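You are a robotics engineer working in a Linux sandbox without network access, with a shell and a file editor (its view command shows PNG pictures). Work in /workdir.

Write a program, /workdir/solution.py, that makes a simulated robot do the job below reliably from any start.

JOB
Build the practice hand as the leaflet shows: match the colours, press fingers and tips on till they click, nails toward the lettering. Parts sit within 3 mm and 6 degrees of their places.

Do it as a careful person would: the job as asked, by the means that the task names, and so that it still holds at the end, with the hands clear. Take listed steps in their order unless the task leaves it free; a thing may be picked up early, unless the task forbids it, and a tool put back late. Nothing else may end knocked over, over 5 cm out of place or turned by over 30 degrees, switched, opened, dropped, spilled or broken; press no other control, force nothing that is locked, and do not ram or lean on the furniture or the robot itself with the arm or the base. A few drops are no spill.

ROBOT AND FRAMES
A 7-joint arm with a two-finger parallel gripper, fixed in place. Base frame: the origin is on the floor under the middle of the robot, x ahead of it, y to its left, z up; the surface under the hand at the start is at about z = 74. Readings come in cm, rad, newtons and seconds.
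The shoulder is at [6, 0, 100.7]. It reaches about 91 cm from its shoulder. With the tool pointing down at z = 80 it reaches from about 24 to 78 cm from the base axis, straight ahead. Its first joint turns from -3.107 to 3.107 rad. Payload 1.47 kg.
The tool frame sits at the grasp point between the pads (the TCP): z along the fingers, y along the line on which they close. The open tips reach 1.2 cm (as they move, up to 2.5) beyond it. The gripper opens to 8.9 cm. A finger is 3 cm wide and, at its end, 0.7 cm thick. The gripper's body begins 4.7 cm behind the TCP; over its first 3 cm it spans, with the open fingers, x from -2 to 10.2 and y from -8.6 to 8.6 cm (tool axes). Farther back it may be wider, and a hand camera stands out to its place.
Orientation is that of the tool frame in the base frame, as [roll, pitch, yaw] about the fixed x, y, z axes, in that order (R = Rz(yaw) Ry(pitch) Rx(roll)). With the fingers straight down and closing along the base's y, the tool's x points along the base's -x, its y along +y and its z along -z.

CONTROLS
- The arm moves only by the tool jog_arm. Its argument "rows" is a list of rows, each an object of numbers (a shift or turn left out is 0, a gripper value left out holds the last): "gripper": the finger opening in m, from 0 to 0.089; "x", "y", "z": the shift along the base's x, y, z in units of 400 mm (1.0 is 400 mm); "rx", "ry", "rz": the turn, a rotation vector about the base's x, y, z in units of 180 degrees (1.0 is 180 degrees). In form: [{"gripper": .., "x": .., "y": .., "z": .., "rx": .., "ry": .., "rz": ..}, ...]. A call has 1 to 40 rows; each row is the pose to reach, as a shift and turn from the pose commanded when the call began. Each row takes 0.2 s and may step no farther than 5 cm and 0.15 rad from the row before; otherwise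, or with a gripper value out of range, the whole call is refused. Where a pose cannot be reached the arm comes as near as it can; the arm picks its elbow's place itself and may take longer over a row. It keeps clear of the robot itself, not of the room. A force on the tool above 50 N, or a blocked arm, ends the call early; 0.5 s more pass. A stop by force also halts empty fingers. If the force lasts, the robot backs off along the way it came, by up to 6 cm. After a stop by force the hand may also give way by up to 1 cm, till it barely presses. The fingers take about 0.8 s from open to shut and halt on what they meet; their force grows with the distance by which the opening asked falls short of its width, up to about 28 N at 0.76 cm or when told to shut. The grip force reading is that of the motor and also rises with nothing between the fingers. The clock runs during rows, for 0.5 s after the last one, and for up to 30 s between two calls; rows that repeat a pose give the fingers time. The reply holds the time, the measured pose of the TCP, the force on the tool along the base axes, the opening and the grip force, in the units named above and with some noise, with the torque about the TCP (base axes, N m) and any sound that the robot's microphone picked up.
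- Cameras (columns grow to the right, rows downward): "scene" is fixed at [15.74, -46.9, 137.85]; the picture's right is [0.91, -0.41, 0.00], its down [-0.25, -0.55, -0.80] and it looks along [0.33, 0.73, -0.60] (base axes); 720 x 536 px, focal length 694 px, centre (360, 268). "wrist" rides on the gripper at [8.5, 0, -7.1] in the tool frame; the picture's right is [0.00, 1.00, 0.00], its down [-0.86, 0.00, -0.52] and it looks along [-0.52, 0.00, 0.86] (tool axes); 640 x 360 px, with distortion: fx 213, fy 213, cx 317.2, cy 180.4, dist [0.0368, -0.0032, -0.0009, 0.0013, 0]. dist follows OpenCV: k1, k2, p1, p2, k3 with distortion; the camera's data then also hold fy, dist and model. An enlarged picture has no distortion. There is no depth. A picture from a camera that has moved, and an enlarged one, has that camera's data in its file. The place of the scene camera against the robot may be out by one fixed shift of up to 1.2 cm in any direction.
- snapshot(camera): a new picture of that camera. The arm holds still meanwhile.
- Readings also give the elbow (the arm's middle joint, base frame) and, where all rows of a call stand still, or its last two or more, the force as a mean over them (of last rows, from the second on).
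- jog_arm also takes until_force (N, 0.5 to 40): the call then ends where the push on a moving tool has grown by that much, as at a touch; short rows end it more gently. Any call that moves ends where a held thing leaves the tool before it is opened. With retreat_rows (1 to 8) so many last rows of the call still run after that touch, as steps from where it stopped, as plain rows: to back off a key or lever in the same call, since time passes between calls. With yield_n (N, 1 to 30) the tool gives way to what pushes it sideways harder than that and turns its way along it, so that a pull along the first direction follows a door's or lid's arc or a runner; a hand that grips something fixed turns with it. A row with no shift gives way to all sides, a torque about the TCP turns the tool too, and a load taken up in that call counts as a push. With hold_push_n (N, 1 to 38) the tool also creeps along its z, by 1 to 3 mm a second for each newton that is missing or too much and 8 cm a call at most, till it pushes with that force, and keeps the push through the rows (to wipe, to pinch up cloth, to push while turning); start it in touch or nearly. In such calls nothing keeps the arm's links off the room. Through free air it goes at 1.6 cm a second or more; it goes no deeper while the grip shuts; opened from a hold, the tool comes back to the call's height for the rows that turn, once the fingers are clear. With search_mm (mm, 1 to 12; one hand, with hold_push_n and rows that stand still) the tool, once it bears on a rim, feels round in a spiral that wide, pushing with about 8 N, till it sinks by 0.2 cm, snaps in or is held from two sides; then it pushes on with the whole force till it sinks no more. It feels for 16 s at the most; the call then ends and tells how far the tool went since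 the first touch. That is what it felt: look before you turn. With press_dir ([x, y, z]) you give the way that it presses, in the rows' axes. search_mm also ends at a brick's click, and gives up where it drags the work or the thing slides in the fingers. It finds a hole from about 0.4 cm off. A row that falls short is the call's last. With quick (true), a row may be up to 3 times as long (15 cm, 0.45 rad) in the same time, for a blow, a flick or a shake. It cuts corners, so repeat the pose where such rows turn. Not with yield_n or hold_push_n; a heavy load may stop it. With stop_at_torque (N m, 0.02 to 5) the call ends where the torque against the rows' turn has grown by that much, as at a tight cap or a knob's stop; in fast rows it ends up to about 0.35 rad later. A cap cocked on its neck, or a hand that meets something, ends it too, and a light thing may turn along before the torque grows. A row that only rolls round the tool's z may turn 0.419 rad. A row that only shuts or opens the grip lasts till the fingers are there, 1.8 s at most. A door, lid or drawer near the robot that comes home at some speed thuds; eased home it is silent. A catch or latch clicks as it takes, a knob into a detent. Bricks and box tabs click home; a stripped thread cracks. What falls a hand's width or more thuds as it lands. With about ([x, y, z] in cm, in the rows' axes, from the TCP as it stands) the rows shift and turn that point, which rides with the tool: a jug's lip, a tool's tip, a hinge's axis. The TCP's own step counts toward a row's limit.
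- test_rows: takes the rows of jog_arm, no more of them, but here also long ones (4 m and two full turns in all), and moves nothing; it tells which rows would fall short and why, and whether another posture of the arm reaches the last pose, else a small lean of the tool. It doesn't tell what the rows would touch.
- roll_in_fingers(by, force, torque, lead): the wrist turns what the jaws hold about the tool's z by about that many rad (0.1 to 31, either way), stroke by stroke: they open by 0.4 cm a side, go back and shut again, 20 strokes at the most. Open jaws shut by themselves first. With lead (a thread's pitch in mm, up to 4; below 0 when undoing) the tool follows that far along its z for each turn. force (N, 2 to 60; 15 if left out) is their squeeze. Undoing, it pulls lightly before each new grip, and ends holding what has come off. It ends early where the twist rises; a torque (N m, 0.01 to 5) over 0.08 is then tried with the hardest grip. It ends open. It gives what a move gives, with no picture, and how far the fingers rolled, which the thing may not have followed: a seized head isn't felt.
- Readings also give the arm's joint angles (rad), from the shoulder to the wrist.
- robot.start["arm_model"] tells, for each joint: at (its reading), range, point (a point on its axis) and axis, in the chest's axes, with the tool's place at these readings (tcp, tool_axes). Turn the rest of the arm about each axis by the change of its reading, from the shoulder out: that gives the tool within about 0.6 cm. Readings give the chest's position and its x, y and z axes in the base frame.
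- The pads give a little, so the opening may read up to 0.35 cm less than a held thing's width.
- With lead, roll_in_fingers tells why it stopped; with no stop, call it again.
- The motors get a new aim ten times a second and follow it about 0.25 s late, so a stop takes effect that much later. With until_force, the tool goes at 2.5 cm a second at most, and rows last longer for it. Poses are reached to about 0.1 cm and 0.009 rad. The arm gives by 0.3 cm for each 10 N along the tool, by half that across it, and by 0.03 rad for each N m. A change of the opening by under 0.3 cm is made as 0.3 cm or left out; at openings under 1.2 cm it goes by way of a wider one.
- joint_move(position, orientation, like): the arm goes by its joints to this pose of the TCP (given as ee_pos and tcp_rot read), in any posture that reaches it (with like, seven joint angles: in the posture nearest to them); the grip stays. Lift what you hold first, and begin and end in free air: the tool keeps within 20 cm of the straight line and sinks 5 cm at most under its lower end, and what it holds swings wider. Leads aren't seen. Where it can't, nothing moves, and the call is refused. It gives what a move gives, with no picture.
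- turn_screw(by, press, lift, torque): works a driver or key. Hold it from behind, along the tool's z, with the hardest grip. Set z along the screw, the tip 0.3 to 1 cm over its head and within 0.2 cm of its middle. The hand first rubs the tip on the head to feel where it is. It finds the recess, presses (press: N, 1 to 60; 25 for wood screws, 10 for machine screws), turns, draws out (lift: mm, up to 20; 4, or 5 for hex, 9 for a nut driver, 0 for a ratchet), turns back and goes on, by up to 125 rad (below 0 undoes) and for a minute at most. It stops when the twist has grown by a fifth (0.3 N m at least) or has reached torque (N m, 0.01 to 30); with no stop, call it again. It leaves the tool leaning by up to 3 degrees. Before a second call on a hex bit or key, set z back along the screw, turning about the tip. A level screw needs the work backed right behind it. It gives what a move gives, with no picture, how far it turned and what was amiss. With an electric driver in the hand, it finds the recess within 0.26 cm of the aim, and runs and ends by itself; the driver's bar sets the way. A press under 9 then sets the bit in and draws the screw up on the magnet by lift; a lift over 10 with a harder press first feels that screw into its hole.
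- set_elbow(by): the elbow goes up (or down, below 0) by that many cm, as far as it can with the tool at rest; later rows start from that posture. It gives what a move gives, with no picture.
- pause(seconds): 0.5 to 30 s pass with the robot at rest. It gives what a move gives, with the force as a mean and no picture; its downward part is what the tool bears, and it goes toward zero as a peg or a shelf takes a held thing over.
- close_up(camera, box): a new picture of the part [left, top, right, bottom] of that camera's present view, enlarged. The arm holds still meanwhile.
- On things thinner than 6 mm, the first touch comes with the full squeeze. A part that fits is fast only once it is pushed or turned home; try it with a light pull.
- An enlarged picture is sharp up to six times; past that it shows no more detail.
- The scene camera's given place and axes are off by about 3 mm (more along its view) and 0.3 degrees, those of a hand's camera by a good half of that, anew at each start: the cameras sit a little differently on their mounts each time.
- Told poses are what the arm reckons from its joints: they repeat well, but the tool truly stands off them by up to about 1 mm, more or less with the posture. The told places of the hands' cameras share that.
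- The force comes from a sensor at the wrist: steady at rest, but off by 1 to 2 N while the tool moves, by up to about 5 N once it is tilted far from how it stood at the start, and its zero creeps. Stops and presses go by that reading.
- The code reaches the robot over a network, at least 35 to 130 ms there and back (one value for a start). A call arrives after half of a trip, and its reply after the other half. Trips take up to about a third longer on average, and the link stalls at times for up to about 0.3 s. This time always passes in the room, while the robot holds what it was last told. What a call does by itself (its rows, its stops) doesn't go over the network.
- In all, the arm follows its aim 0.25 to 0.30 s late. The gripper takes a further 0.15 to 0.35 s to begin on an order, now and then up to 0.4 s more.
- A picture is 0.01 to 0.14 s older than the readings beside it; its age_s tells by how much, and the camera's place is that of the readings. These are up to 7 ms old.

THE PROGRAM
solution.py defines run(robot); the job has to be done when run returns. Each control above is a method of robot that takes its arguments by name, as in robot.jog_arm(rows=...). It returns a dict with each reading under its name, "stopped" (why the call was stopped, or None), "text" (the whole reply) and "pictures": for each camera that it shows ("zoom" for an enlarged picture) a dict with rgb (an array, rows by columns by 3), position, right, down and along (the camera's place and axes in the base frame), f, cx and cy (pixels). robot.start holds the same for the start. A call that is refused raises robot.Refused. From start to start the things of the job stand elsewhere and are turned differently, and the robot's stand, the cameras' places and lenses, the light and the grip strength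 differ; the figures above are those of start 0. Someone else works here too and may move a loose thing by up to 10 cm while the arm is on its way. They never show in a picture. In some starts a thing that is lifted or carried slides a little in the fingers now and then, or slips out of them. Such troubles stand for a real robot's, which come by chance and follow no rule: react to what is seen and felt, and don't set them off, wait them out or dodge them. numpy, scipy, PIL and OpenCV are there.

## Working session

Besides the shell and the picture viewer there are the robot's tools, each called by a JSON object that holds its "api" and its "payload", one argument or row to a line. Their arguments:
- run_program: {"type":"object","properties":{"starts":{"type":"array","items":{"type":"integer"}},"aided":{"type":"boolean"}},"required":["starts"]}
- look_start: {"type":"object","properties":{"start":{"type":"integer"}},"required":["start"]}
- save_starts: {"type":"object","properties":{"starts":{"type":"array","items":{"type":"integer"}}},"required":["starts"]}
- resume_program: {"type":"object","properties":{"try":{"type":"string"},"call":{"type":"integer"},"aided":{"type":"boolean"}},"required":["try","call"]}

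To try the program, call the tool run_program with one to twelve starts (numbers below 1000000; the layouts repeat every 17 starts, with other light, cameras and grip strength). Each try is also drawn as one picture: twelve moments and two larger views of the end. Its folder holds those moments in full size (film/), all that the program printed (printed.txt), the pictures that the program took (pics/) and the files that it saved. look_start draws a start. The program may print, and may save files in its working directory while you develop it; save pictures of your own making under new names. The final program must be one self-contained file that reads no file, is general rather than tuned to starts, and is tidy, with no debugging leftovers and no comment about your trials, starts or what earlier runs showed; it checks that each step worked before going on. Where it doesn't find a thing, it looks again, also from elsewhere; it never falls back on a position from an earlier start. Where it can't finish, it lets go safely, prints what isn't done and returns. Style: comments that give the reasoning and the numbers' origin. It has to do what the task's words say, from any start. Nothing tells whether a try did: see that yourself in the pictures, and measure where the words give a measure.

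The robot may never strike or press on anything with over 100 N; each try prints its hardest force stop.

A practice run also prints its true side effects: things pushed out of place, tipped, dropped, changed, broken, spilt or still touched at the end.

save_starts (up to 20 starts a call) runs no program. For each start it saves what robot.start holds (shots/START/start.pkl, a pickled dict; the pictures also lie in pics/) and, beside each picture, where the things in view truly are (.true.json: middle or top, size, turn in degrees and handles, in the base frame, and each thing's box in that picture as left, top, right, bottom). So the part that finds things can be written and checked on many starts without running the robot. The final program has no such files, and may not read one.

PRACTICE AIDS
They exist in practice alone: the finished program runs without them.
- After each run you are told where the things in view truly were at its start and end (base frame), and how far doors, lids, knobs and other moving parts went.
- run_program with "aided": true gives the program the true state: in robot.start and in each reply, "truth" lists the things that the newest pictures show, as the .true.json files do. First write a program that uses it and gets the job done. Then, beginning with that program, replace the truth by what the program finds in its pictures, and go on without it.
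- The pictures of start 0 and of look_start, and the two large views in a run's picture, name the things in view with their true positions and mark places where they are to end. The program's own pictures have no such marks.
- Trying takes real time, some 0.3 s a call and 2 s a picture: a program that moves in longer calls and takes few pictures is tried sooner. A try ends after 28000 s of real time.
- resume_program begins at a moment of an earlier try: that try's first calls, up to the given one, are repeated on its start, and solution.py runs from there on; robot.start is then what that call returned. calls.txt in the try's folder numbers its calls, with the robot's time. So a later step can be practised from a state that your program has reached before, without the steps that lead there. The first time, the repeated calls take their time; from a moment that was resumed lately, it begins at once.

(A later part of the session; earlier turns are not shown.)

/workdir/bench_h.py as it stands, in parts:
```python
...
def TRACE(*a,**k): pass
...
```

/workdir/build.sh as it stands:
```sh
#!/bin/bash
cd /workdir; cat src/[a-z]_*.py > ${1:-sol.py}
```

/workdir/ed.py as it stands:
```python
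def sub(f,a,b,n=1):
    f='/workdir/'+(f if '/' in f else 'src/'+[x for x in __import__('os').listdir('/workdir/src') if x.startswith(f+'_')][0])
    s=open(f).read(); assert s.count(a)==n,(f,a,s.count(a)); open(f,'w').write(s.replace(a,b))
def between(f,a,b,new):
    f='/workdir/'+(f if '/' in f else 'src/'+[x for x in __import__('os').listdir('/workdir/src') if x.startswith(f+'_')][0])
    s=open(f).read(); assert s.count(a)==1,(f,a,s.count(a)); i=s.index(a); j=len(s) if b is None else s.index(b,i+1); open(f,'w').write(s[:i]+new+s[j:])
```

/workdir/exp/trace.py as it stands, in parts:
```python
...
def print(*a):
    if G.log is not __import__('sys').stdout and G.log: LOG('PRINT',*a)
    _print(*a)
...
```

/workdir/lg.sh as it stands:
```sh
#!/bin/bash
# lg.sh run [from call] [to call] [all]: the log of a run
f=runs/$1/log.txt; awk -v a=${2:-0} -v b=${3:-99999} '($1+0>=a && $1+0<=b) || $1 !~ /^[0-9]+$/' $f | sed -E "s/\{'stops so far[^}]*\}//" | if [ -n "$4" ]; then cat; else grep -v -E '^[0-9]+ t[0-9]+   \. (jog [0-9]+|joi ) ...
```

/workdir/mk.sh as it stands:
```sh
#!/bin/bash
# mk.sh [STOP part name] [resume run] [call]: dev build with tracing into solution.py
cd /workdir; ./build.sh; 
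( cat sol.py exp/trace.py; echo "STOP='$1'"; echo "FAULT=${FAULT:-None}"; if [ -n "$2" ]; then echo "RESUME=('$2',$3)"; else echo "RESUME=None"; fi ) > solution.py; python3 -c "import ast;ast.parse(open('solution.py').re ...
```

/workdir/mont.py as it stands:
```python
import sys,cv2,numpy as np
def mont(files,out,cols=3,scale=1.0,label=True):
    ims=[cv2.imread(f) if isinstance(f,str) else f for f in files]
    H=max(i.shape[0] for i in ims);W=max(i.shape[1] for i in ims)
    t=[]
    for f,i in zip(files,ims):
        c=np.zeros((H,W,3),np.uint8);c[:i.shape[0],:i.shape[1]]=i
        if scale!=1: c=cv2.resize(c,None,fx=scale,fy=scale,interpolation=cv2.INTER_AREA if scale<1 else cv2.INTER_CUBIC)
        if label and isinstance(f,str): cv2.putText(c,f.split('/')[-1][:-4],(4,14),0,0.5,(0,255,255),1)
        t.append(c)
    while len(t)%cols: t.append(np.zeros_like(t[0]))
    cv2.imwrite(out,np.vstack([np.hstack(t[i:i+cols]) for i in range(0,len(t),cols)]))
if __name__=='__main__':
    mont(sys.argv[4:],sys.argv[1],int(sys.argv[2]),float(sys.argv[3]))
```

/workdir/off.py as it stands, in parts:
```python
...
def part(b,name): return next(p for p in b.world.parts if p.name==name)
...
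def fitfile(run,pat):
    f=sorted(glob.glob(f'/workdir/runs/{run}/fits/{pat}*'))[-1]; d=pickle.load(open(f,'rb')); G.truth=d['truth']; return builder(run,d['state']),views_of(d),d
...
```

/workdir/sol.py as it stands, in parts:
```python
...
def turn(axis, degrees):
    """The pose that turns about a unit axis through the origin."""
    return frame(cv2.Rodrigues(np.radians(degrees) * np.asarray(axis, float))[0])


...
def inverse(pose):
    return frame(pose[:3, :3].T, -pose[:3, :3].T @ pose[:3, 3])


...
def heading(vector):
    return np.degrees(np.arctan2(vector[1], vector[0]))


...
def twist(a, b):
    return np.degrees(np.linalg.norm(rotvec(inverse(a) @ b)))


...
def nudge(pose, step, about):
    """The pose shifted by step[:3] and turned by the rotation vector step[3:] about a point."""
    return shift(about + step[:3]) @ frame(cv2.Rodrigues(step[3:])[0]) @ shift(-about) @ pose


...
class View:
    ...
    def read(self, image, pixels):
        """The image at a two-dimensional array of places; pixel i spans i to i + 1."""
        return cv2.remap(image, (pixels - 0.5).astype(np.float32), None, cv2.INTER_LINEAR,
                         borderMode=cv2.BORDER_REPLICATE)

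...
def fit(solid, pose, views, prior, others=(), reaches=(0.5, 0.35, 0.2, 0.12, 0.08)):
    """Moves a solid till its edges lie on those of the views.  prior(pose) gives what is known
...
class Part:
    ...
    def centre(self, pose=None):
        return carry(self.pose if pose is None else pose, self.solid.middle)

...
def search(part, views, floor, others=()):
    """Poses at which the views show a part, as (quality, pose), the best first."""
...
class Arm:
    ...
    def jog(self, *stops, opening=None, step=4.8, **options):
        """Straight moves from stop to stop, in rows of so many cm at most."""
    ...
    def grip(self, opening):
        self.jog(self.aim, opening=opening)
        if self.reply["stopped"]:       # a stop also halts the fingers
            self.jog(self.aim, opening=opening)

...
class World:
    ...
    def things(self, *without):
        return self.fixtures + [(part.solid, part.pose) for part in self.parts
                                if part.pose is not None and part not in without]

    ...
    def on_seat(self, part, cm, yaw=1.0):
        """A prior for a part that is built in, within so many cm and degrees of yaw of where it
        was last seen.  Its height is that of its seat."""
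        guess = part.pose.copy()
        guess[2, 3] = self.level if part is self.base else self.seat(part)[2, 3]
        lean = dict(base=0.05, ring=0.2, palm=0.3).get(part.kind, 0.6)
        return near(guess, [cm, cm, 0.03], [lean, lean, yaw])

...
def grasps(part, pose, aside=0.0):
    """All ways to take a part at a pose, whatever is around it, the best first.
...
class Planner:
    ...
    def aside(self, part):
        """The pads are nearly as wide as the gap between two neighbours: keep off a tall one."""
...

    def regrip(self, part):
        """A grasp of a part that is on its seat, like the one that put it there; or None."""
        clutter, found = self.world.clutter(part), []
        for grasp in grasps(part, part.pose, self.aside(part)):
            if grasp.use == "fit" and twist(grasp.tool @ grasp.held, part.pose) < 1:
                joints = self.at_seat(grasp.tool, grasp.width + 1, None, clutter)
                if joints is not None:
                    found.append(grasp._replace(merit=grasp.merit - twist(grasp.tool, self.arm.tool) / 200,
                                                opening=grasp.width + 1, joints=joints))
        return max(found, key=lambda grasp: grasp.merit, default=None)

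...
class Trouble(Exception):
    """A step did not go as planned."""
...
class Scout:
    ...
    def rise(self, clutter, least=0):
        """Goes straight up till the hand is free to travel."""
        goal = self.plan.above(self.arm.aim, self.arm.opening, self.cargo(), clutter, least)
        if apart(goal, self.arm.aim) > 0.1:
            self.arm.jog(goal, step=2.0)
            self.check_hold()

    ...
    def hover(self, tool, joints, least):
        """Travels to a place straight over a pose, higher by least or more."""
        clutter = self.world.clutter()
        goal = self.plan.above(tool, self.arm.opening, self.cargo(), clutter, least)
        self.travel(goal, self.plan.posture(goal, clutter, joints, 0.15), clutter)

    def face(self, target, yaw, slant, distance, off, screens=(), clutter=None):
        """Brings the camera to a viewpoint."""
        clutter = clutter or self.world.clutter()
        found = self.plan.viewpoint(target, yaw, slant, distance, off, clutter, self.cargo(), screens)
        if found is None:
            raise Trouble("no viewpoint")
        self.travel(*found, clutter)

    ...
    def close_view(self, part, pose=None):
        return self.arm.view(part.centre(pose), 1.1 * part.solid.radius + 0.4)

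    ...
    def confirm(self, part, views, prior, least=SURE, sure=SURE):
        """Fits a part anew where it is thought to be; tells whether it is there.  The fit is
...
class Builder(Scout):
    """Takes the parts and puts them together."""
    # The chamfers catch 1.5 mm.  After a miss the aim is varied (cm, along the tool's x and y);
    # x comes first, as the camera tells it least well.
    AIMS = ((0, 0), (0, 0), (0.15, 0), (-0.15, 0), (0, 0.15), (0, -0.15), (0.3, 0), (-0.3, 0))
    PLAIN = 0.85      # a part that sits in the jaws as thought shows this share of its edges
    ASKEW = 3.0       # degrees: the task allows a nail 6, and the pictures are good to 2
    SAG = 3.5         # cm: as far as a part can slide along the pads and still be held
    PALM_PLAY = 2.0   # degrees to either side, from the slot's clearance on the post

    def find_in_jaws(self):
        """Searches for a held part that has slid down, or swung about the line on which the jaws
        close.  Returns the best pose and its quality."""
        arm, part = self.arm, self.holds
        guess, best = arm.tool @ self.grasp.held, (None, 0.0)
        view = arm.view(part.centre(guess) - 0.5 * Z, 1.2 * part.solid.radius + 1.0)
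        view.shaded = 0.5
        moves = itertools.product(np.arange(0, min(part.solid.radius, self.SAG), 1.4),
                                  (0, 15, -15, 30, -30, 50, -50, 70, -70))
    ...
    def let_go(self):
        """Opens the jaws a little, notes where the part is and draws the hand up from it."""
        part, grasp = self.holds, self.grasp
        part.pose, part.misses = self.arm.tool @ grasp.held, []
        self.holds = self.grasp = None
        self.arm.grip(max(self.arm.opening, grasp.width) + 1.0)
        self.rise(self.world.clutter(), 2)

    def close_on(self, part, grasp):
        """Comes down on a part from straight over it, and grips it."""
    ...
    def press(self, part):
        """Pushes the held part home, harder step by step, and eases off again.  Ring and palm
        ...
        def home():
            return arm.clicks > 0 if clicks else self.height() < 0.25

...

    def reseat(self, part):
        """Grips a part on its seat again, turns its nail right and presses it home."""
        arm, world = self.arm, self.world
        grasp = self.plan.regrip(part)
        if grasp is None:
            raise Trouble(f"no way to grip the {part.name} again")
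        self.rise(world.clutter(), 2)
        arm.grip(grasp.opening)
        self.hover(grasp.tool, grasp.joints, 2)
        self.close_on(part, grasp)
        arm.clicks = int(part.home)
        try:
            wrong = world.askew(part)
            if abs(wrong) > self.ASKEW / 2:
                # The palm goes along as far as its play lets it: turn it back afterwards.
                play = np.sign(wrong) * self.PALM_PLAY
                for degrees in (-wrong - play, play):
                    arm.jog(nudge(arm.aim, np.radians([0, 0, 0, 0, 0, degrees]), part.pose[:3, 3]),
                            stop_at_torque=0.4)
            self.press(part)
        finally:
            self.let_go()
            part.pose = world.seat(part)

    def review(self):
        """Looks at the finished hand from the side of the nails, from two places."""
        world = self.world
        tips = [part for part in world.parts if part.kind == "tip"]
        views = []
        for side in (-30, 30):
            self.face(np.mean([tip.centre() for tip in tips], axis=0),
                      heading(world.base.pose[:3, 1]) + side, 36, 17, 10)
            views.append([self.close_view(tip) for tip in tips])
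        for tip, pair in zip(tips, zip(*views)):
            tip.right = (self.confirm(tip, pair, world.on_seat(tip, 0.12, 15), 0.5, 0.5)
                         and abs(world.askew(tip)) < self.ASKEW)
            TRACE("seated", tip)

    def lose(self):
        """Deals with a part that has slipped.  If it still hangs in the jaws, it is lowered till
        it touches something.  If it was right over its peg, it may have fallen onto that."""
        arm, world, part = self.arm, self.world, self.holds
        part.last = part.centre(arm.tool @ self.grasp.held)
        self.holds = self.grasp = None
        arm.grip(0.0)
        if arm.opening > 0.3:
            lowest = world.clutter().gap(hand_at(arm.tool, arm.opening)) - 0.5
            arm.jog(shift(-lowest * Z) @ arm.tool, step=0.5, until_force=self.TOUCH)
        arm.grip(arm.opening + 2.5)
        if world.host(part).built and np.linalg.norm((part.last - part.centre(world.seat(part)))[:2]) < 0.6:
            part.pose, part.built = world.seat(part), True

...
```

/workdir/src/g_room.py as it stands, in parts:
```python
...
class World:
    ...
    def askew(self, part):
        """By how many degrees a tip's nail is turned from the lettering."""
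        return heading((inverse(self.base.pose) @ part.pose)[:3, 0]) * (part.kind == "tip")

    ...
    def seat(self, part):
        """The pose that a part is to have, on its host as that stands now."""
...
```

```bash
cd /workdir; cat > /tmp/z.py <<'E'
import re,glob,collections,numpy as np
out=[]
for f in sorted(glob.glob('/workdir/runs/0[34]*_*/log.txt')):
    first={}; base=None
    for l in open(f):
        m=re.search(r'(?:confirm|cfm) base .* yaw (-?\d+)/(-?\d+)',l)
        if m: base=int(m.group(2))
        m=re.search(r'seated (\w+ tip) .* T\(0\) .* yaw (-?\d+)/(-?\d+)',l)
        if m and base is not None and m.group(1) not in first: first[m.group(1)]=(int(m.group(3))-base+180)%360-180
    out+=[(v,k,f.split('/')[-2]) for k,v in first.items()]
a=np.abs([o[0] for o in out]); print(len(a),[(t,int((a>t).sum())) for t in (2,3,4,6,10,20)])
print([o for o in out if abs(o[0])>5])
E
./x /tmp/z.py; grep -n -i -B1 -A12 "def tip_solid" src/b_shapes.py; grep -n -E "^(NAIL|TIP_|FINGER_|PALM_PEGS|PEG_)" -A1 src/b_shapes.py; ./lg.sh 047_start334 911 972 all | grep -E "jog .*(until|torque)|eased|o 1\.[0-9]+ 2" | cut -c1-150
```

```text
262 [(2, 21), (3, 4), (4, 3), (6, 2), (10, 1), (20, 1)]
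[(10, 'orange tip', '034_start209'), (33, 'purple tip', '047_start334')]
116-
117:def tip_solid(colour):
118-    r = TIP_RADIUS[colour]
119-    body = np.vstack([oval(0, r - 0.04)] + [oval(z, r * k) for z, k in TIP_PROFILE])
120-
121-    def nail_line(across):
122-        return [[across * half * r, -r - NAIL_RISE + inner + NAIL_BEND * r * (across * half) ** 2, z]
123-                for z, half in NAIL_OUTLINE for inner in (0, NAIL_THICK)]
124-
125-    return Solid([("skin", body)] + loft(colour, [nail_line(t) for t in np.linspace(-1, 1, 5)]))
126-
127-
128-def palm_solid():
129-    return Solid(loft("skin", [oval(z, a, b, power=PALM_POWER, count=32)
79:PEG_RADIUS, PEG_HEIGHT, PEG_CHAMFER = 0.4, 1.1, (0.11, 0.16)
80:FINGER_LENGTH = dict(red=2.2, orange=4.2, green=5.4, blue=4.7, purple=2.83)
81:FINGER_RADII = dict(red=(1.075, 1.0), orange=(0.96, 0.88), green=(0.96, 0.88),
82-                    blue=(0.96, 0.88), purple=(0.87, 0.81))      # at the foot and at the top
83:FINGER_SWELL = (-0.02, 0.04)           # off that taper at 0.28 and 0.62 of the length
84:TIP_RADIUS = dict(red=1.01, orange=0.89, green=0.89, blue=0.89, purple=0.815)
85:TIP_PROFILE = ((0.05, 1.0), (1.5, 0.99), (2.11, 0.886), (2.51, 0.66), (2.73, 0.354))
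86:NAIL_OUTLINE = ((0.94, 0.51), (1.2, 0.76), (1.8, 0.725), (2.6, 0.785), (3.22, 0.63), (3.64, 0.32))
87:NAIL_RISE, NAIL_BEND, NAIL_THICK = 0.1, 0.585, 0.08
88:PALM_PEGS = dict(red=(-6.2, 5.6), orange=(-3.3, 9.0), green=(-1.1, 9.0),
89-                 blue=(1.1, 9.0), purple=(3.3, 9.0))              # x and z of their feet
915 t1140   . jog 13 {'until_force': 4.0} [45.26 23.05 93.22] F [-0.7 -0.7 1.4] o 2.77 0.30  stopped in row 12: FORCE 
923 t1149   . jog 13 {'until_force': 4.0} [45.19 23.18 93.29] F [-0.7 -0.5 0.8] o 2.77 0.10  stopped in row 12: FORCE 
931 t1156   . jog 13 {'until_force': 4.0} [45.35 23.23 95.77] F [-0.8 -0.5 1.3] o 2.77 0.20  stopped in row 7: FORCE 
939 t1165   . jog 15 {'until_force': 4.0} [45.24 23.23 93.38] F [-0.9 -0.4 0.8] o 2.77 0.10  stopped in row 14: FORCE 
947 t1173   . jog 15 {'until_force': 4.0} [45.34 23.17 95.87] F [-0.9 -0.5 2.1] o 2.77 0.20  stopped in row 9: FORCE 
955 t1180   . jog 15 {'until_force': 4.0} [45.30 23.25 95.91] F [-0.8 -0.8 2.7] o 2.77 0.60  stopped in row 9: FORCE 
963 t1189   . jog 15 {'until_force': 4.0} [45.12 23.19 91.82] F [-0.8 -0.5 1.4] o 2.77 0.00   
964 t1190   . jog 1  [45.11 23.17 91.81] F [-0.8 -0.9 1.1] o 1.68 27.40   
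965 t1192   . jog 5 {'stop_at_torque': 0.4} [45.16 23.29 91.82] F [-0.7 -0.6 1.2] o 1.68 28.00   
966 t1193   . jog 1 {'stop_at_torque': 0.4} [45.15 23.30 91.81] F [-0.6 -0.3 1.2] o 1.68 27.90   
966 t1193 eased [0.04 0.10 -0.00] 1
```

```bash
cd /workdir; cat off.py | head -60; grep -n -A14 -E "def (askew|on_seat)" src/g_room.py; ls runs/047_start334/fits | grep -E "^0908"
```

```text
# offline access to a run's saved state
import sys,types,pickle,glob,os
src=open('/workdir/sol.py').read()+open('/workdir/exp/trace.py').read()+"STOP=None\nRESUME=None\n"
exec(compile(src,'sol+trace','exec'),globals())
from mont import mont
class Fake:
    Refused=RuntimeError
    def __init__(s,run): s.start=pickle.load(open(f'/workdir/runs/{run}/start.pkl','rb'))
def builder(run,st):
    G.log=sys.stdout
    b=Builder(Fake(run))
    if not isinstance(st,dict): st=pickle.load(open(f'/workdir/runs/{run}/state/{st}.pkl','rb'))
    restore(b,st); b.arm.tool,b.arm.joints,b.arm.opening=st['tool'],st['joints'],st['opening']; return b
def part(b,name): return next(p for p in b.world.parts if p.name==name)
def views_of(d):
    return [View(dict(rgb=cv2.imdecode(v['jpg'],1)[:,:,::-1],f=v['f'],cx=v['c'][0],cy=v['c'][1]),v['pose'],d['state']['gains'],[(jaws_solid(v['hand'][0]),v['hand'][1]),(knuckles_solid(v['hand'][0]),v['hand'][1])] if v['hand'] else []) for v in d['views']]
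def fitfile(run,pat):
    f=sorted(glob.glob(f'/workdir/runs/{run}/fits/{pat}*'))[-1]; d=pickle.load(open(f,'rb')); G.truth=d['truth']; return builder(run,d['state']),views_of(d),d
def draw(v,things,others=()):
    im=np.clip(v.rgb[:,:,::-1],0,255).astype(np.uint8).copy()
    for i,(so,T) in enumerate(things):
        try: P,n,c=outline(so,T,v,[t for k,t in enumerate(things) if k!=i]+list(others))
        except Exception: continue
        for p in v.project(carry(T,P)): im[int(p[1]),int(p[0]):int(p[0])+2]=(255,255,0)
    return im
PAL=dict(red=(0,0,255),orange=(0,128,255),green=(0,200,0),blue=(255,60,0),purple=(200,0,160),gold=(0,255,255),board=(130,130,40),skin=(200,190,255),wood=(30,60,90),white=(255,255,255),black=(60,60,60))
def classes(view):
    S=np.stack([view.share(c) for c in PAL]); im=np.array(list(PAL.values()),np.uint8)[S.argmax(0)]; im[S.max(0)<0.5]=0; return im
np.set_printoptions(precision=2,suppress=True,linewidth=200)
def plan_view(b,centre,half=10,px=640,extra=(),name=None):
    """schematic top view: x up, y left"""
    im=np.full((px,px,3),(90,150,190),np.uint8); k=px/2/half
    def P(p): p=np.asarray(p); return np.round(16*np.stack([px/2-(p[...,1]-centre[1])*k,px/2-(p[...,0]-centre[0])*k],-1)).astype(np.int32)
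    pieces=[]
    for so,T in b.world.boards+b.world.things():
        for col,c in zip(so.colours,so.corners): c=carry(T,c); pieces.append((c[:,2].max(),col,c))
    for z,col,c in sorted(pieces,key=lambda t:t[0]):
        h=cv2.convexHull(P(c)); cv2.fillConvexPoly(im,h,PAL.get(col,(90,90,90)),cv2.LINE_AA,4); cv2.polylines(im,[h],True,(0,0,0),1,cv2.LINE_AA,4)
    for so,T in extra:
        for c in so.corners: cv2.polylines(im,[cv2.convexHull(P(carry(T,c)))],True,(255,255,255),1,cv2.LINE_AA,4)
    if name: cv2.imwrite(name,im)
    return im
def pic_views(run,first,last,b):
    import json
    out=[]
    for n in range(first,last+1):
        f=f'/workdir/runs/{run}/pics/{n:03d}_zoom'
        if os.path.exists(f+'.png'):
            j=json.load(open(f+'.json')); j['rgb']=cv2.imread(f+'.png')[:,:,::-1]
            out.append(View(j,camera_pose(j),b.arm.gains))
    return out
173:    def on_seat(self, part, cm, yaw=1.0):
174-        """A prior for a part that is built in, within so many cm and degrees of yaw of where it
175-        was last seen.  Its height is that of its seat."""
176-        guess = part.pose.copy()
177-        guess[2, 3] = self.level if part is self.base else self.seat(part)[2, 3]
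178-        lean = dict(base=0.05, ring=0.2, palm=0.3).get(part.kind, 0.6)
179-        return near(guess, [cm, cm, 0.03], [lean, lean, yaw])
180-
181-    def host(self, part):
182-        """What a part goes onto."""
183-        if part.kind == "tip":
184-            return next(p for p in self.parts if p.kind == "finger" and p.colour == part.colour)
185-        return self.palm if part.kind == "finger" else self.base
186-
187-    def move(self, part, pose):
--
202:    def askew(self, part):
203-        """By how many degrees a tip's nail is turned from the lettering."""
204-        return heading((inverse(self.base.pose) @ part.pose)[:3, 0]) * (part.kind == "tip")
205-
206-    def depth(self, part):
207-        """How far the post or the peg stands up from a part's seat."""
208-        ring = POST[2] - BASE_CROWN
209-        return dict(ring=ring, palm=ring - RING_SIZE[2]).get(part.kind, PEG_HEIGHT)
210-
211-    def peg_top(self, part):
212-        return carry(self.seat(part), self.depth(part) * Z)
213-
214-    def seat(self, part):
215-        """The pose that a part is to have, on its host as that stands now."""
216-        if part.kind in ("ring", "palm"):
0908_164_c_red-tip.pkl
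0908_165_c_orange-tip.pkl
0908_166_c_green-tip.pkl
0908_167_c_blue-tip.pkl
0908_168_c_purple-tip.pkl
```

```bash
cd /workdir; ./build.sh; cat > /tmp/t.py <<'E'
exec(open('/workdir/off.py').read())
for pat,name in (('0908_168','purple tip'),('0908_166','green tip'),('0908_164','red tip')):
    b,views,d=fitfile('047_start334',pat); p=part(b,name); w=b.world; true=d['pose']; row=[]
    for off in (0,20,35,50,70,90,135,180,-135,-90,-70,-50,-35):
        p.pose=true@turn(Z,off)
        pose,q=fit(p.solid,p.pose,views,w.on_seat(p,0.12,15),w.things(p))
        row.append('%d:%.0f/%.2f'%(off,heading((inverse(true)@pose)[:3,0]),q))
    print(name,' '.join(row))
E
./x /tmp/t.py
```

```text
purple tip 0:2/0.94 20:2/0.94 35:2/0.94 50:3/0.94 70:38/0.53 90:62/0.38 135:148/0.40 180:-165/0.40 -135:-163/0.42 -90:-52/0.39 -70:-45/0.46 -50:-20/0.69 -35:-5/0.75
green tip 0:0/0.97 20:0/0.97 35:0/0.96 50:5/0.78 70:52/0.45 90:89/0.37 135:119/0.31 180:179/0.35 -135:-116/0.29 -90:-88/0.38 -70:-70/0.42 -50:-16/0.67 -35:-0/0.97
red tip 0:-0/0.82 20:0/0.81 35:22/0.56 50:49/0.49 70:59/0.48 90:65/0.41 135:139/0.35 180:-177/0.42 -135:-117/0.40 -90:-87/0.38 -70:-57/0.38 -50:-21/0.52 -35:-1/0.84
```

```bash
cd /workdir; cat > /tmp/e.py <<'E'
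from ed import *
sub('h','''    def regrip(self, part):
        """A grasp of a part that is on its seat, like the one that put it there; or None."""
        clutter, found = self.world.clutter(part), []
        for grasp in grasps(part, part.pose, self.aside(part)):
            if grasp.use == "fit" and twist(grasp.tool @ grasp.held, part.pose) < 1:
''','''    def regrip(self, part, pose):
        """A grasp of a part at a pose on its seat, like the one that put it there; or None."""
        clutter, found = self.world.clutter(part), []
        for grasp in grasps(part, pose, self.aside(part)):
            if grasp.use == "fit" and twist(grasp.tool @ grasp.held, pose) < 1:
''')
sub('j','''    PALM_PLAY = 2.0   # degrees to either side, from the slot's clearance on the post
''','''    PALM_PLAY = 2.0   # degrees to either side, from the slot's clearance on the post
    SKEW = 7.0        # degrees off square: at 10 a corner of a pad meets the next tip
''')
between('j','''    def reseat(self, part):''','''    def lose(self):''','''    def reseat(self, part):
        """Grips a part on its seat again, turns its nail right, or by a stroke toward that, and
        presses it home."""
        arm, world = self.arm, self.world
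        wrong = world.askew(part)
        skew, stroke = np.clip(wrong, -self.SKEW, self.SKEW), np.clip(wrong, -2 * self.SKEW, 2 * self.SKEW)
        grasp = self.plan.regrip(part, part.pose @ turn(Z, skew - wrong))
        if grasp is None:
            raise Trouble(f"no way to grip the {part.name} again")
        self.rise(world.clutter(), 2)
        arm.grip(grasp.opening)
        self.hover(grasp.tool, grasp.joints, 2)
        self.close_on(part, grasp)
        arm.clicks = int(part.home)
        try:
            if abs(wrong) > self.ASKEW / 2:
                # The palm goes along as far as its play lets it: turn it back afterwards.
                play = np.sign(wrong) * self.PALM_PLAY
                for degrees in (-stroke - play, play):
                    arm.jog(nudge(arm.aim, np.radians([0, 0, 0, 0, 0, degrees]), part.pose[:3, 3]),
                            stop_at_torque=0.4)
            self.press(part)
        finally:
            self.let_go()
            part.pose = world.seat(part) @ turn(Z, wrong - stroke)

    def find_nail(self, tip, views):
        """Fits a seated tip anew, however it is turned; one fit finds a nail 30 degrees off.
        A poor fit counts only where the nail was thought to be."""
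        was = tip.pose
        for yaw, least in [(yaw, self.CLEAR) for yaw in (0, 60, -60, 120, -120, 180)] + [(0, 0.5)]:
            tip.pose = was @ turn(Z, yaw)
            if self.confirm(tip, views, self.world.on_seat(tip, 0.12, 15), least, least):
                return True
        return False

    def review(self):
        """Looks at the finished hand from the side of the nails, from two places."""
        world = self.world
        tips = [part for part in world.parts if part.kind == "tip"]
        views = []
        for side in (-30, 30):
            self.face(np.mean([tip.centre() for tip in tips], axis=0),
                      heading(world.base.pose[:3, 1]) + side, 36, 17, 10)
            views.append([self.close_view(tip) for tip in tips])
        for tip, pair in zip(tips, zip(*views)):
            tip.right = self.find_nail(tip, pair) and abs(world.askew(tip)) < self.ASKEW
            TRACE("seated", tip)

''')
E
./x /tmp/e.py; grep -n "regrip" -r src *.py exp/*.py | grep -v "^sol"; sed -n '/def seat(self/,$p' src/g_room.py; ./mk.sh "" 047_start334 893; ls runs/047_start334/state | sort -n | tail -16 | tr '\n' ' '
```

```text
src/j_build.py:301:        grasp = self.plan.regrip(part, part.pose @ turn(Z, skew - wrong))
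src/h_plan.py:426:    def regrip(self, part, pose):
bench_p.py:94:        if s.plan.regrip(part) is None: EV.append(('note','no regrip '+part.name))
bench_p.py:98:            if p.kind=='tip' and s.plan.regrip(p) is None: EV.append(('note','no late regrip '+p.name))
    def seat(self, part):
        """The pose that a part is to have, on its host as that stands now."""
        if part.kind in ("ring", "palm"):
            return self.base.pose @ shift(0, 0, BASE_CROWN + RING_SIZE[2] * (part.kind == "palm"))
        palm = self.palm.pose if self.palm.built else self.seat(self.palm)
        x, z = PALM_PEGS[part.colour]
        seat = palm @ shift(x, 0, z)
        if part.kind == "tip":
            finger = self.host(part)
            top = (finger.pose if finger.built else seat) @ shift(0, 0, FINGER_LENGTH[part.colour])
            seat = frame(seat[:3, :3], top[:3, 3])
        return seat
890.pkl 893.pkl 908.pkl 915.pkl 923.pkl 931.pkl 939.pkl 947.pkl 955.pkl 968.pkl 971.pkl 986.pkl 998.pkl 1001.pkl 1016.pkl 1028.pkl 
```

```bash
cd /workdir; sed -i 's/s.plan.regrip(part)/s.plan.regrip(part,part.pose)/; s/s.plan.regrip(p)/s.plan.regrip(p,p.pose)/' bench_p.py; tail -2 solution.py
```

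```text
FAULT=None
RESUME=('047_start334',893)
```

{"api": "resume_program", "payload": {
  "try": "047_start334",
  "call": 893,
  "aided": true
}}

```text
start 334: the program ran to its end; ended at 1219 s after 102 calls; force stops 0; side effects: none; picture: runs/048_start334/film.png
truly, at the start (base frame, cm): hand base middle [48.7, 22.3, 76.7], turned 166.0 degrees; wrist ring middle [39.2, 39.3, 75.3], turned -35.0 degrees; plastic palm middle [49.5, 49.9, 79.8], turned 157.0 degrees; plastic thumb middle [43.7, -3.8, 75.8], turned -105.0 degrees; red nailed fingertip middle [57.7, -17.4, 74.9], turned -62.0 degrees; orange pegged finger middle [50.9, -2.1, 75.7], turned 98.0 degrees; orange nailed fingertip middle [47.1, -13.8, 74.8], turned -97.0 degrees; green pegged finger middle [59.5, 5.6, 75.7], turned -28.0 degrees; green nailed fingertip middle [55.2, -14.2, 74.9], turned 169.0 degrees; blue pegged finger middle [56.7, -11.5, 75.7], turned 1.0 degrees; blue nailed fingertip middle [33.6, 4.5, 74.9], turned -88.0 degrees; purple pegged finger middle [47.3, -3.9, 75.7], turned 173.0 degrees; purple nailed fingertip middle [42.9, -17.5, 74.8], turned -149.0 degrees; parts board middle [50.3, 42.1, 75.2], turned -91.0 degrees; practice hand leaflet middle [75.6, 16.3, 87.3], turned -93.0 degrees; parts board middle [48.0, -2.0, 74.8], turned -90.0 degrees
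truly, at the end (base frame, cm): hand base middle [48.7, 22.3, 76.7], turned 166.0 degrees; wrist ring middle [48.7, 22.4, 76.5], turned 165.0 degrees; plastic palm middle [50.0, 22.0, 82.2], turned 166.0 degrees; plastic thumb middle [54.7, 20.9, 84.5], turned 114.0 degrees; red nailed fingertip middle [54.7, 20.9, 86.8], turned 168.0 degrees; orange pegged finger middle [51.9, 21.6, 88.9], turned -102.0 degrees; orange nailed fingertip middle [51.9, 21.6, 92.2], turned 166.0 degrees; green pegged finger middle [49.8, 22.1, 89.5], turned -160.0 degrees; green nailed fingertip middle [49.8, 22.1, 93.4], turned 166.0 degrees; blue pegged finger middle [47.6, 22.6, 89.1], turned -145.0 degrees; blue nailed fingertip middle [47.6, 22.6, 92.7], turned 167.0 degrees; purple pegged finger middle [45.5, 23.1, 88.3], turned 106.0 degrees; purple nailed fingertip middle [45.5, 23.2, 91.0], turned 166.0 degrees; practice hand leaflet middle [75.6, 16.3, 87.3], turned -93.0 degrees; parts board middle [50.3, 42.1, 75.2], turned -91.0 degrees
The hand is built.
```

```bash
cd /workdir; grep -E "seated (purple|orange)|PRINT|FORCE|torque" runs/048_start334/log.txt | cut -c1-150; for r in 330 332; do echo == $r; grep -E "PRINT|held palm|grasp palm|grasp orange finger|held orange finger" runs/047_start$r/log.txt | cut -c1-165; done
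```

```text
907 t1130 seated orange tip [0.00 -0.02 0.02] [-0.6 0.0 -3.1] T(0) d[-0.01 -0.02 0.03] tilt 1/0 yaw 163/164
907 t1130 seated purple tip [-0.02 -0.11 0.08] [0.0 -0.3 30.8] T(0) d[0.00 0.01 -0.08] tilt 0/1 yaw -163/-161
909 t1130 seated purple tip [-0.03 -0.05 -0.01] [-0.2 -0.4 31.1] T(0) d[0.00 -0.06 -0.17] tilt 0/1 yaw -162/-161
916 t1143   . jog 2 {'stop_at_torque': 0.4} [45.26 23.21 91.82] F [-0.4 -0.5 1.2] o 1.68 28.10   
917 t1144   . jog 1 {'stop_at_torque': 0.4} [45.31 23.18 91.82] F [-0.6 -0.2 1.2] o 1.68 27.80   
922 t1148 seated purple tip [-0.07 -0.08 -0.00] [-0.2 0.1 18.0] T(0) d[0.04 -0.03 -0.16] tilt 0/1 yaw -175/-175
929 t1158   . jog 2 {'stop_at_torque': 0.4} [45.32 23.33 91.85] F [-0.4 -0.5 1.1] o 1.68 28.20   
930 t1159   . jog 1 {'stop_at_torque': 0.4} [45.32 23.30 91.84] F [-0.5 -0.7 1.1] o 1.68 28.00   
935 t1162 seated purple tip [-0.09 -0.07 -0.00] [0.4 -0.1 4.7] T(0) d[0.08 -0.03 -0.16] tilt 0/1 yaw 171/171
942 t1172   . jog 1 {'stop_at_torque': 0.4} [45.35 23.25 91.87] F [-0.6 -0.5 1.0] o 1.68 27.80   
943 t1173   . jog 1 {'stop_at_torque': 0.4} [45.34 23.24 91.76] F [-0.5 -0.4 1.1] o 1.68 27.20   
948 t1177 seated purple tip [-0.07 -0.16 0.00] [-0.2 -0.2 -0.0] T(0) d[0.08 -0.06 -0.16] tilt 0/1 yaw 167/165
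963 t1188 seated orange tip [0.03 0.01 0.04] [-0.6 0.1 -3.9] T(0) d[-0.05 -0.05 0.05] tilt 1/0 yaw 163/163
963 t1188 seated purple tip [-0.01 -0.14 0.09] [-1.0 -0.0 -2.6] T(0) d[0.01 -0.09 -0.07] tilt 1/1 yaw 164/165
965 t1188 seated orange tip [0.01 0.04 0.00] [-0.3 -0.1 -3.9] T(0) d[-0.03 -0.07 0.01] tilt 0/0 yaw 163/163
972 t1200   . jog 1 {'stop_at_torque': 0.4} [52.07 21.48 93.18] F [-0.4 -0.2 1.3] o 1.85 28.10   
973 t1201   . jog 1 {'stop_at_torque': 0.4} [52.08 21.50 93.17] F [-0.1 -0.7 0.9] o 1.85 27.90   
978 t1205 seated orange tip [-0.05 -0.04 -0.00] [-0.8 -0.1 0.5] T(0) d[0.05 -0.02 0.00] tilt 1/0 yaw 167/166
993 t1216 seated orange tip [-0.01 -0.01 0.02] [-0.8 0.1 -1.3] T(0) d[-0.01 -0.03 0.03] tilt 1/0 yaw 165/166
993 t1216 seated purple tip [-0.04 -0.07 0.07] [-1.2 -0.1 -1.3] T(0) d[0.02 -0.07 -0.09] tilt 1/1 yaw 165/166
994 t1219 PRINT The hand is built.
== 330
87 t97 grasp palm fit merit -0.40 lean 0 camz -0.00 w 3.20 open 4.80 q [1.4 1.0 0.0 1.0 -0.0 1.2 -0.5]
91 t102 grasp palm fit merit -0.40 lean 0 camz -0.00 w 3.20 open 4.80 q [1.4 1.0 0.0 1.0 -0.0 1.2 -0.5]
97 t110 held palm q 0.91 slid [0.00 -0.01 -0.01] turned [-0.0 0.0 -0.0] T(0) d[0.07 -0.05 -0.01] tilt 0/0 yaw -67/-67
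100 t114 held palm q 0.55 slid [0.10 -0.01 0.01] turned [0.1 -0.1 -0.1] T(0) d[0.02 -0.07 0.42] tilt 0/1 yaw -130/-130
101 t114 held palm q 0.93 slid [0.10 0.01 0.47] turned [-0.0 -0.9 -0.1] T(0) d[0.02 -0.09 -0.04] tilt 1/1 yaw -130/-130
101 t114 PRINT Trying again: the palm has slid in the jaws
105 t119 held palm q 0.91 slid [-0.02 0.00 0.01] turned [-0.1 -0.1 -0.1] T(0) d[0.04 -0.09 -0.06] tilt 0/0 yaw -135/-135
118 t134 grasp palm fit merit -0.02 lean 0 camz -0.00 w 3.20 open 4.80 q [1.2 0.6 -0.0 1.6 0.0 0.9 0.3]
122 t139 grasp palm fit merit -0.02 lean 0 camz 0.00 w 3.20 open 4.80 q [1.2 0.6 -0.0 1.6 0.0 0.9 0.3]
128 t147 held palm q 0.91 slid [-0.00 -0.00 0.00] turned [-0.1 0.0 -0.2] T(0) d[-0.01 -0.02 -0.04] tilt 0/0 yaw -135/-135
131 t150 held palm q 0.66 slid [0.10 -0.00 0.02] turned [0.1 -0.2 0.2] T(0) d[0.06 0.00 0.34] tilt 0/1 yaw -130/-130
132 t150 held palm q 0.92 slid [0.08 0.01 0.37] turned [0.1 -0.6 0.1] T(0) d[0.05 -0.02 -0.02] tilt 0/1 yaw -130/-130
132 t150 PRINT Trying again: the palm has slid in the jaws
136 t155 held palm q 0.92 slid [-0.03 -0.00 0.01] turned [0.1 -0.2 0.0] T(0) d[-0.02 -0.10 -0.01] tilt 0/0 yaw -150/-150
149 t170 grasp palm fit merit -0.40 lean 0 camz -0.00 w 3.20 open 4.80 q [1.2 0.6 -0.1 1.6 0.0 0.9 0.6]
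153 t175 grasp palm fit merit -0.40 lean 0 camz 0.00 w 3.20 open 4.80 q [1.2 0.6 -0.1 1.6 0.0 0.9 0.6]
159 t182 held palm q 0.94 slid [-0.01 0.01 0.01] turned [0.1 0.0 0.0] T(0) d[-0.03 -0.03 0.00] tilt 0/0 yaw -150/-150
162 t185 held palm q 0.92 slid [0.04 0.01 -0.01] turned [-0.1 0.2 -0.0] T(0) d[0.08 -0.09 0.00] tilt 0/0 yaw -130/-130
282 t322 PRINT Trying again: the red tip has moved
334 t390 grasp orange finger stand merit 0.57 lean 26 camz -0.44 w 1.90 open 3.10 q [1.0 0.5 -0.0 1.9 0.1 1.2 0.1]
338 t394 grasp orange finger stand merit 0.57 lean 26 camz -0.44 w 1.90 open 3.10 q [1.0 0.5 -0.0 1.9 0.1 1.2 0.1]
344 t401 held orange finger q 0.96 slid [-0.02 0.00 0.00] turned [-0.1 -0.1 -0.4] T(0) d[0.03 -0.05 -0.04] tilt 91/91 yaw -43/-39
348 t409 held orange finger q 0.90 slid [0.02 -0.00 -0.00] turned [1.0 0.1 -0.3] T(0) d[-0.08 -0.01 -0.09] tilt 0/0 yaw 1/-52
363 t426 grasp orange finger fit merit -0.40 lean 0 camz 0.00 w 1.90 open 3.10 q [0.6 0.4 -0.0 2.2 0.0 0.6 0.1]
367 t431 grasp orange finger fit merit -0.40 lean 0 camz 0.00 w 1.90 open 3.10 q [0.6 0.4 -0.0 2.2 0.0 0.6 0.1]
373 t438 held orange finger q 0.97 slid [-0.07 -0.00 0.01] turned [-0.1 -0.4 0.2] T(0) d[-0.01 -0.03 -0.07] tilt 0/0 yaw -152/-52
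377 t444 held orange finger q 0.83 slid [0.15 -0.00 0.04] turned [0.1 -0.8 -2.6] T(0) d[0.09 0.07 0.11] tilt 1/0 yaw -128/-26
378 t444 held orange finger q 0.77 slid [0.13 -0.00 0.19] turned [0.2 5.4 0.1] T(0) d[0.07 0.06 -0.04] tilt 5/0 yaw -131/-26
378 t444 held orange finger q 0.74 slid [0.18 -0.00 0.17] turned [0.2 5.9 -0.3] T(0) d[0.11 0.10 -0.01] tilt 6/0 yaw -130/-26
378 t444 held orange finger q 0.89 slid [-0.10 0.02 0.25] turned [-0.4 1.0 1.7] T(0) d[-0.05 -0.13 -0.10] tilt 1/0 yaw -132/-26
378 t444 PRINT Trying again: the orange finger has slid in the jaws
382 t450 held orange finger q 0.94 slid [-0.03 0.00 0.03] turned [0.1 -0.4 -1.7] T(0) d[0.10 -0.04 0.07] tilt 0/1 yaw -133/-33
395 t465 grasp orange finger fit merit -0.39 lean 0 camz -0.00 w 1.90 open 3.10 q [1.1 0.7 0.0 1.7 -0.0 0.8 -0.4]
399 t470 grasp orange finger fit merit -0.40 lean 0 camz 0.00 w 1.90 open 3.10 q [1.1 0.7 0.0 1.7 -0.0 0.8 -0.3]
405 t477 held orange finger q 0.94 slid [-0.01 -0.00 0.02] turned [-0.1 -0.4 1.5] T(0) d[0.05 -0.11 -0.03] tilt 0/0 yaw -97/-35
408 t481 held orange finger q 0.86 slid [-0.01 -0.00 0.01] turned [0.1 0.2 -1.8] T(0) d[0.00 -0.06 0.01] tilt 0/0 yaw -129/-69
694 t832 PRINT Trying again: the orange tip has slipped from the jaws
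914 t1074 PRINT Trying again: the blue tip has slipped from the jaws
1143 t1317 PRINT The hand is built.
== 332
98 t119 grasp palm fit merit -1.04 lean 20 camz -0.34 w 3.20 open 4.80 q [1.5 1.0 -0.1 1.1 0.4 0.8 2.2]
102 t124 grasp palm fit merit -1.04 lean 20 camz -0.34 w 3.20 open 4.80 q [1.5 1.0 -0.1 1.1 0.4 0.8 2.2]
108 t133 held palm q 0.87 slid [-0.04 0.01 0.02] turned [0.2 -0.0 0.1] T(0) d[-0.05 0.07 0.00] tilt 0/0 yaw 125/125
113 t143 held palm q 0.64 slid [0.04 0.01 0.05] turned [0.1 -0.9 0.2] T(0) d[-0.07 -0.02 0.29] tilt 1/0 yaw -26/-26
114 t143 held palm q 0.89 slid [0.06 0.01 0.37] turned [0.0 0.3 -0.0] T(0) d[0.02 -0.05 -0.02] tilt 0/0 yaw -26/-26
114 t143 PRINT Trying again: the palm has slid in the jaws
118 t149 held palm q 0.90 slid [-0.04 -0.02 0.02] turned [0.2 -0.3 -0.1] T(0) d[0.10 -0.04 -0.08] tilt 0/0 yaw -15/-15
131 t164 grasp palm fit merit -0.35 lean 10 camz -0.17 w 3.20 open 4.80 q [1.2 0.6 0.1 1.7 -0.3 0.9 -1.4]
135 t169 grasp palm fit merit -0.35 lean 10 camz -0.17 w 3.20 open 4.80 q [1.2 0.6 0.1 1.7 -0.3 0.9 -1.4]
141 t178 held palm q 0.91 slid [-0.01 0.04 0.02] turned [-0.1 -0.2 -0.0] T(0) d[0.01 0.00 -0.09] tilt 0/0 yaw -15/-15
144 t181 held palm q 0.66 slid [0.12 0.01 0.02] turned [1.5 -0.3 0.3] T(0) d[-0.07 0.01 0.11] tilt 1/2 yaw -26/-27
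145 t181 held palm q 0.90 slid [0.12 0.02 0.24] turned [1.5 0.3 0.3] T(0) d[-0.04 -0.00 -0.10] tilt 1/2 yaw -26/-27
145 t181 PRINT Trying again: the palm has slid in the jaws
149 t187 held palm q 0.90 slid [-0.03 -0.02 0.01] turned [0.3 -0.2 0.0] T(0) d[-0.00 -0.02 -0.04] tilt 0/1 yaw -30/-30
163 t203 grasp palm fit merit -0.42 lean 0 camz -0.00 w 3.20 open 4.80 q [1.1 0.6 0.1 1.7 -0.1 0.9 -1.3]
167 t208 grasp palm fit merit -0.42 lean 0 camz -0.00 w 3.20 open 4.80 q [1.1 0.6 0.1 1.7 -0.1 0.9 -1.3]
173 t216 held palm q 0.92 slid [-0.01 0.01 0.02] turned [-0.1 -0.1 0.0] T(0) d[0.06 0.01 -0.07] tilt 0/0 yaw -30/-30
176 t219 held palm q 0.93 slid [0.01 0.00 0.00] turned [-0.0 0.2 -0.1] T(0) d[0.05 0.01 -0.08] tilt 0/0 yaw -26/-26
360 t450 grasp orange finger stand merit 0.70 lean 26 camz -0.44 w 1.90 open 3.10 q [0.8 0.9 0.0 1.3 -0.2 1.4 -0.3]
364 t454 grasp orange finger stand merit 0.71 lean 27 camz -0.45 w 1.90 open 3.10 q [0.8 0.9 0.0 1.2 -0.2 1.4 -0.3]
370 t462 held orange finger q 0.84 slid [0.01 -0.03 0.00] turned [1.4 -0.1 -0.9] T(0) d[-0.03 -0.02 0.01] tilt 92/91 yaw -20/-21
371 t462 held orange finger q 0.89 slid [0.02 -0.02 0.00] turned [0.7 -0.1 -0.9] T(0) d[-0.01 -0.02 0.01] tilt 92/91 yaw -19/-21
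375 t470 held orange finger q 0.96 slid [0.03 0.02 0.00] turned [-1.1 1.0 -0.1] T(0) d[0.05 -0.03 -0.03] tilt 1/1 yaw -136/-85
391 t492 grasp orange finger fit merit -0.42 lean 0 camz 0.00 w 1.90 open 3.10 q [0.5 0.6 0.1 1.8 -0.1 0.7 -0.9]
395 t497 grasp orange finger fit merit -0.05 lean 0 camz 0.00 w 1.90 open 3.10 q [0.5 0.6 0.1 1.8 -0.1 0.7 -0.9]
401 t505 held orange finger q 0.94 slid [0.01 0.01 0.03] turned [-0.2 -0.6 -1.6] T(0) d[-0.01 0.03 0.00] tilt 1/0 yaw -89/-84
405 t512 held orange finger q 0.98 slid [-0.02 -0.01 0.01] turned [0.2 0.0 1.6] T(0) d[0.02 -0.02 -0.07] tilt 0/1 yaw -28/-21
906 t1147 PRINT The hand is built.
```

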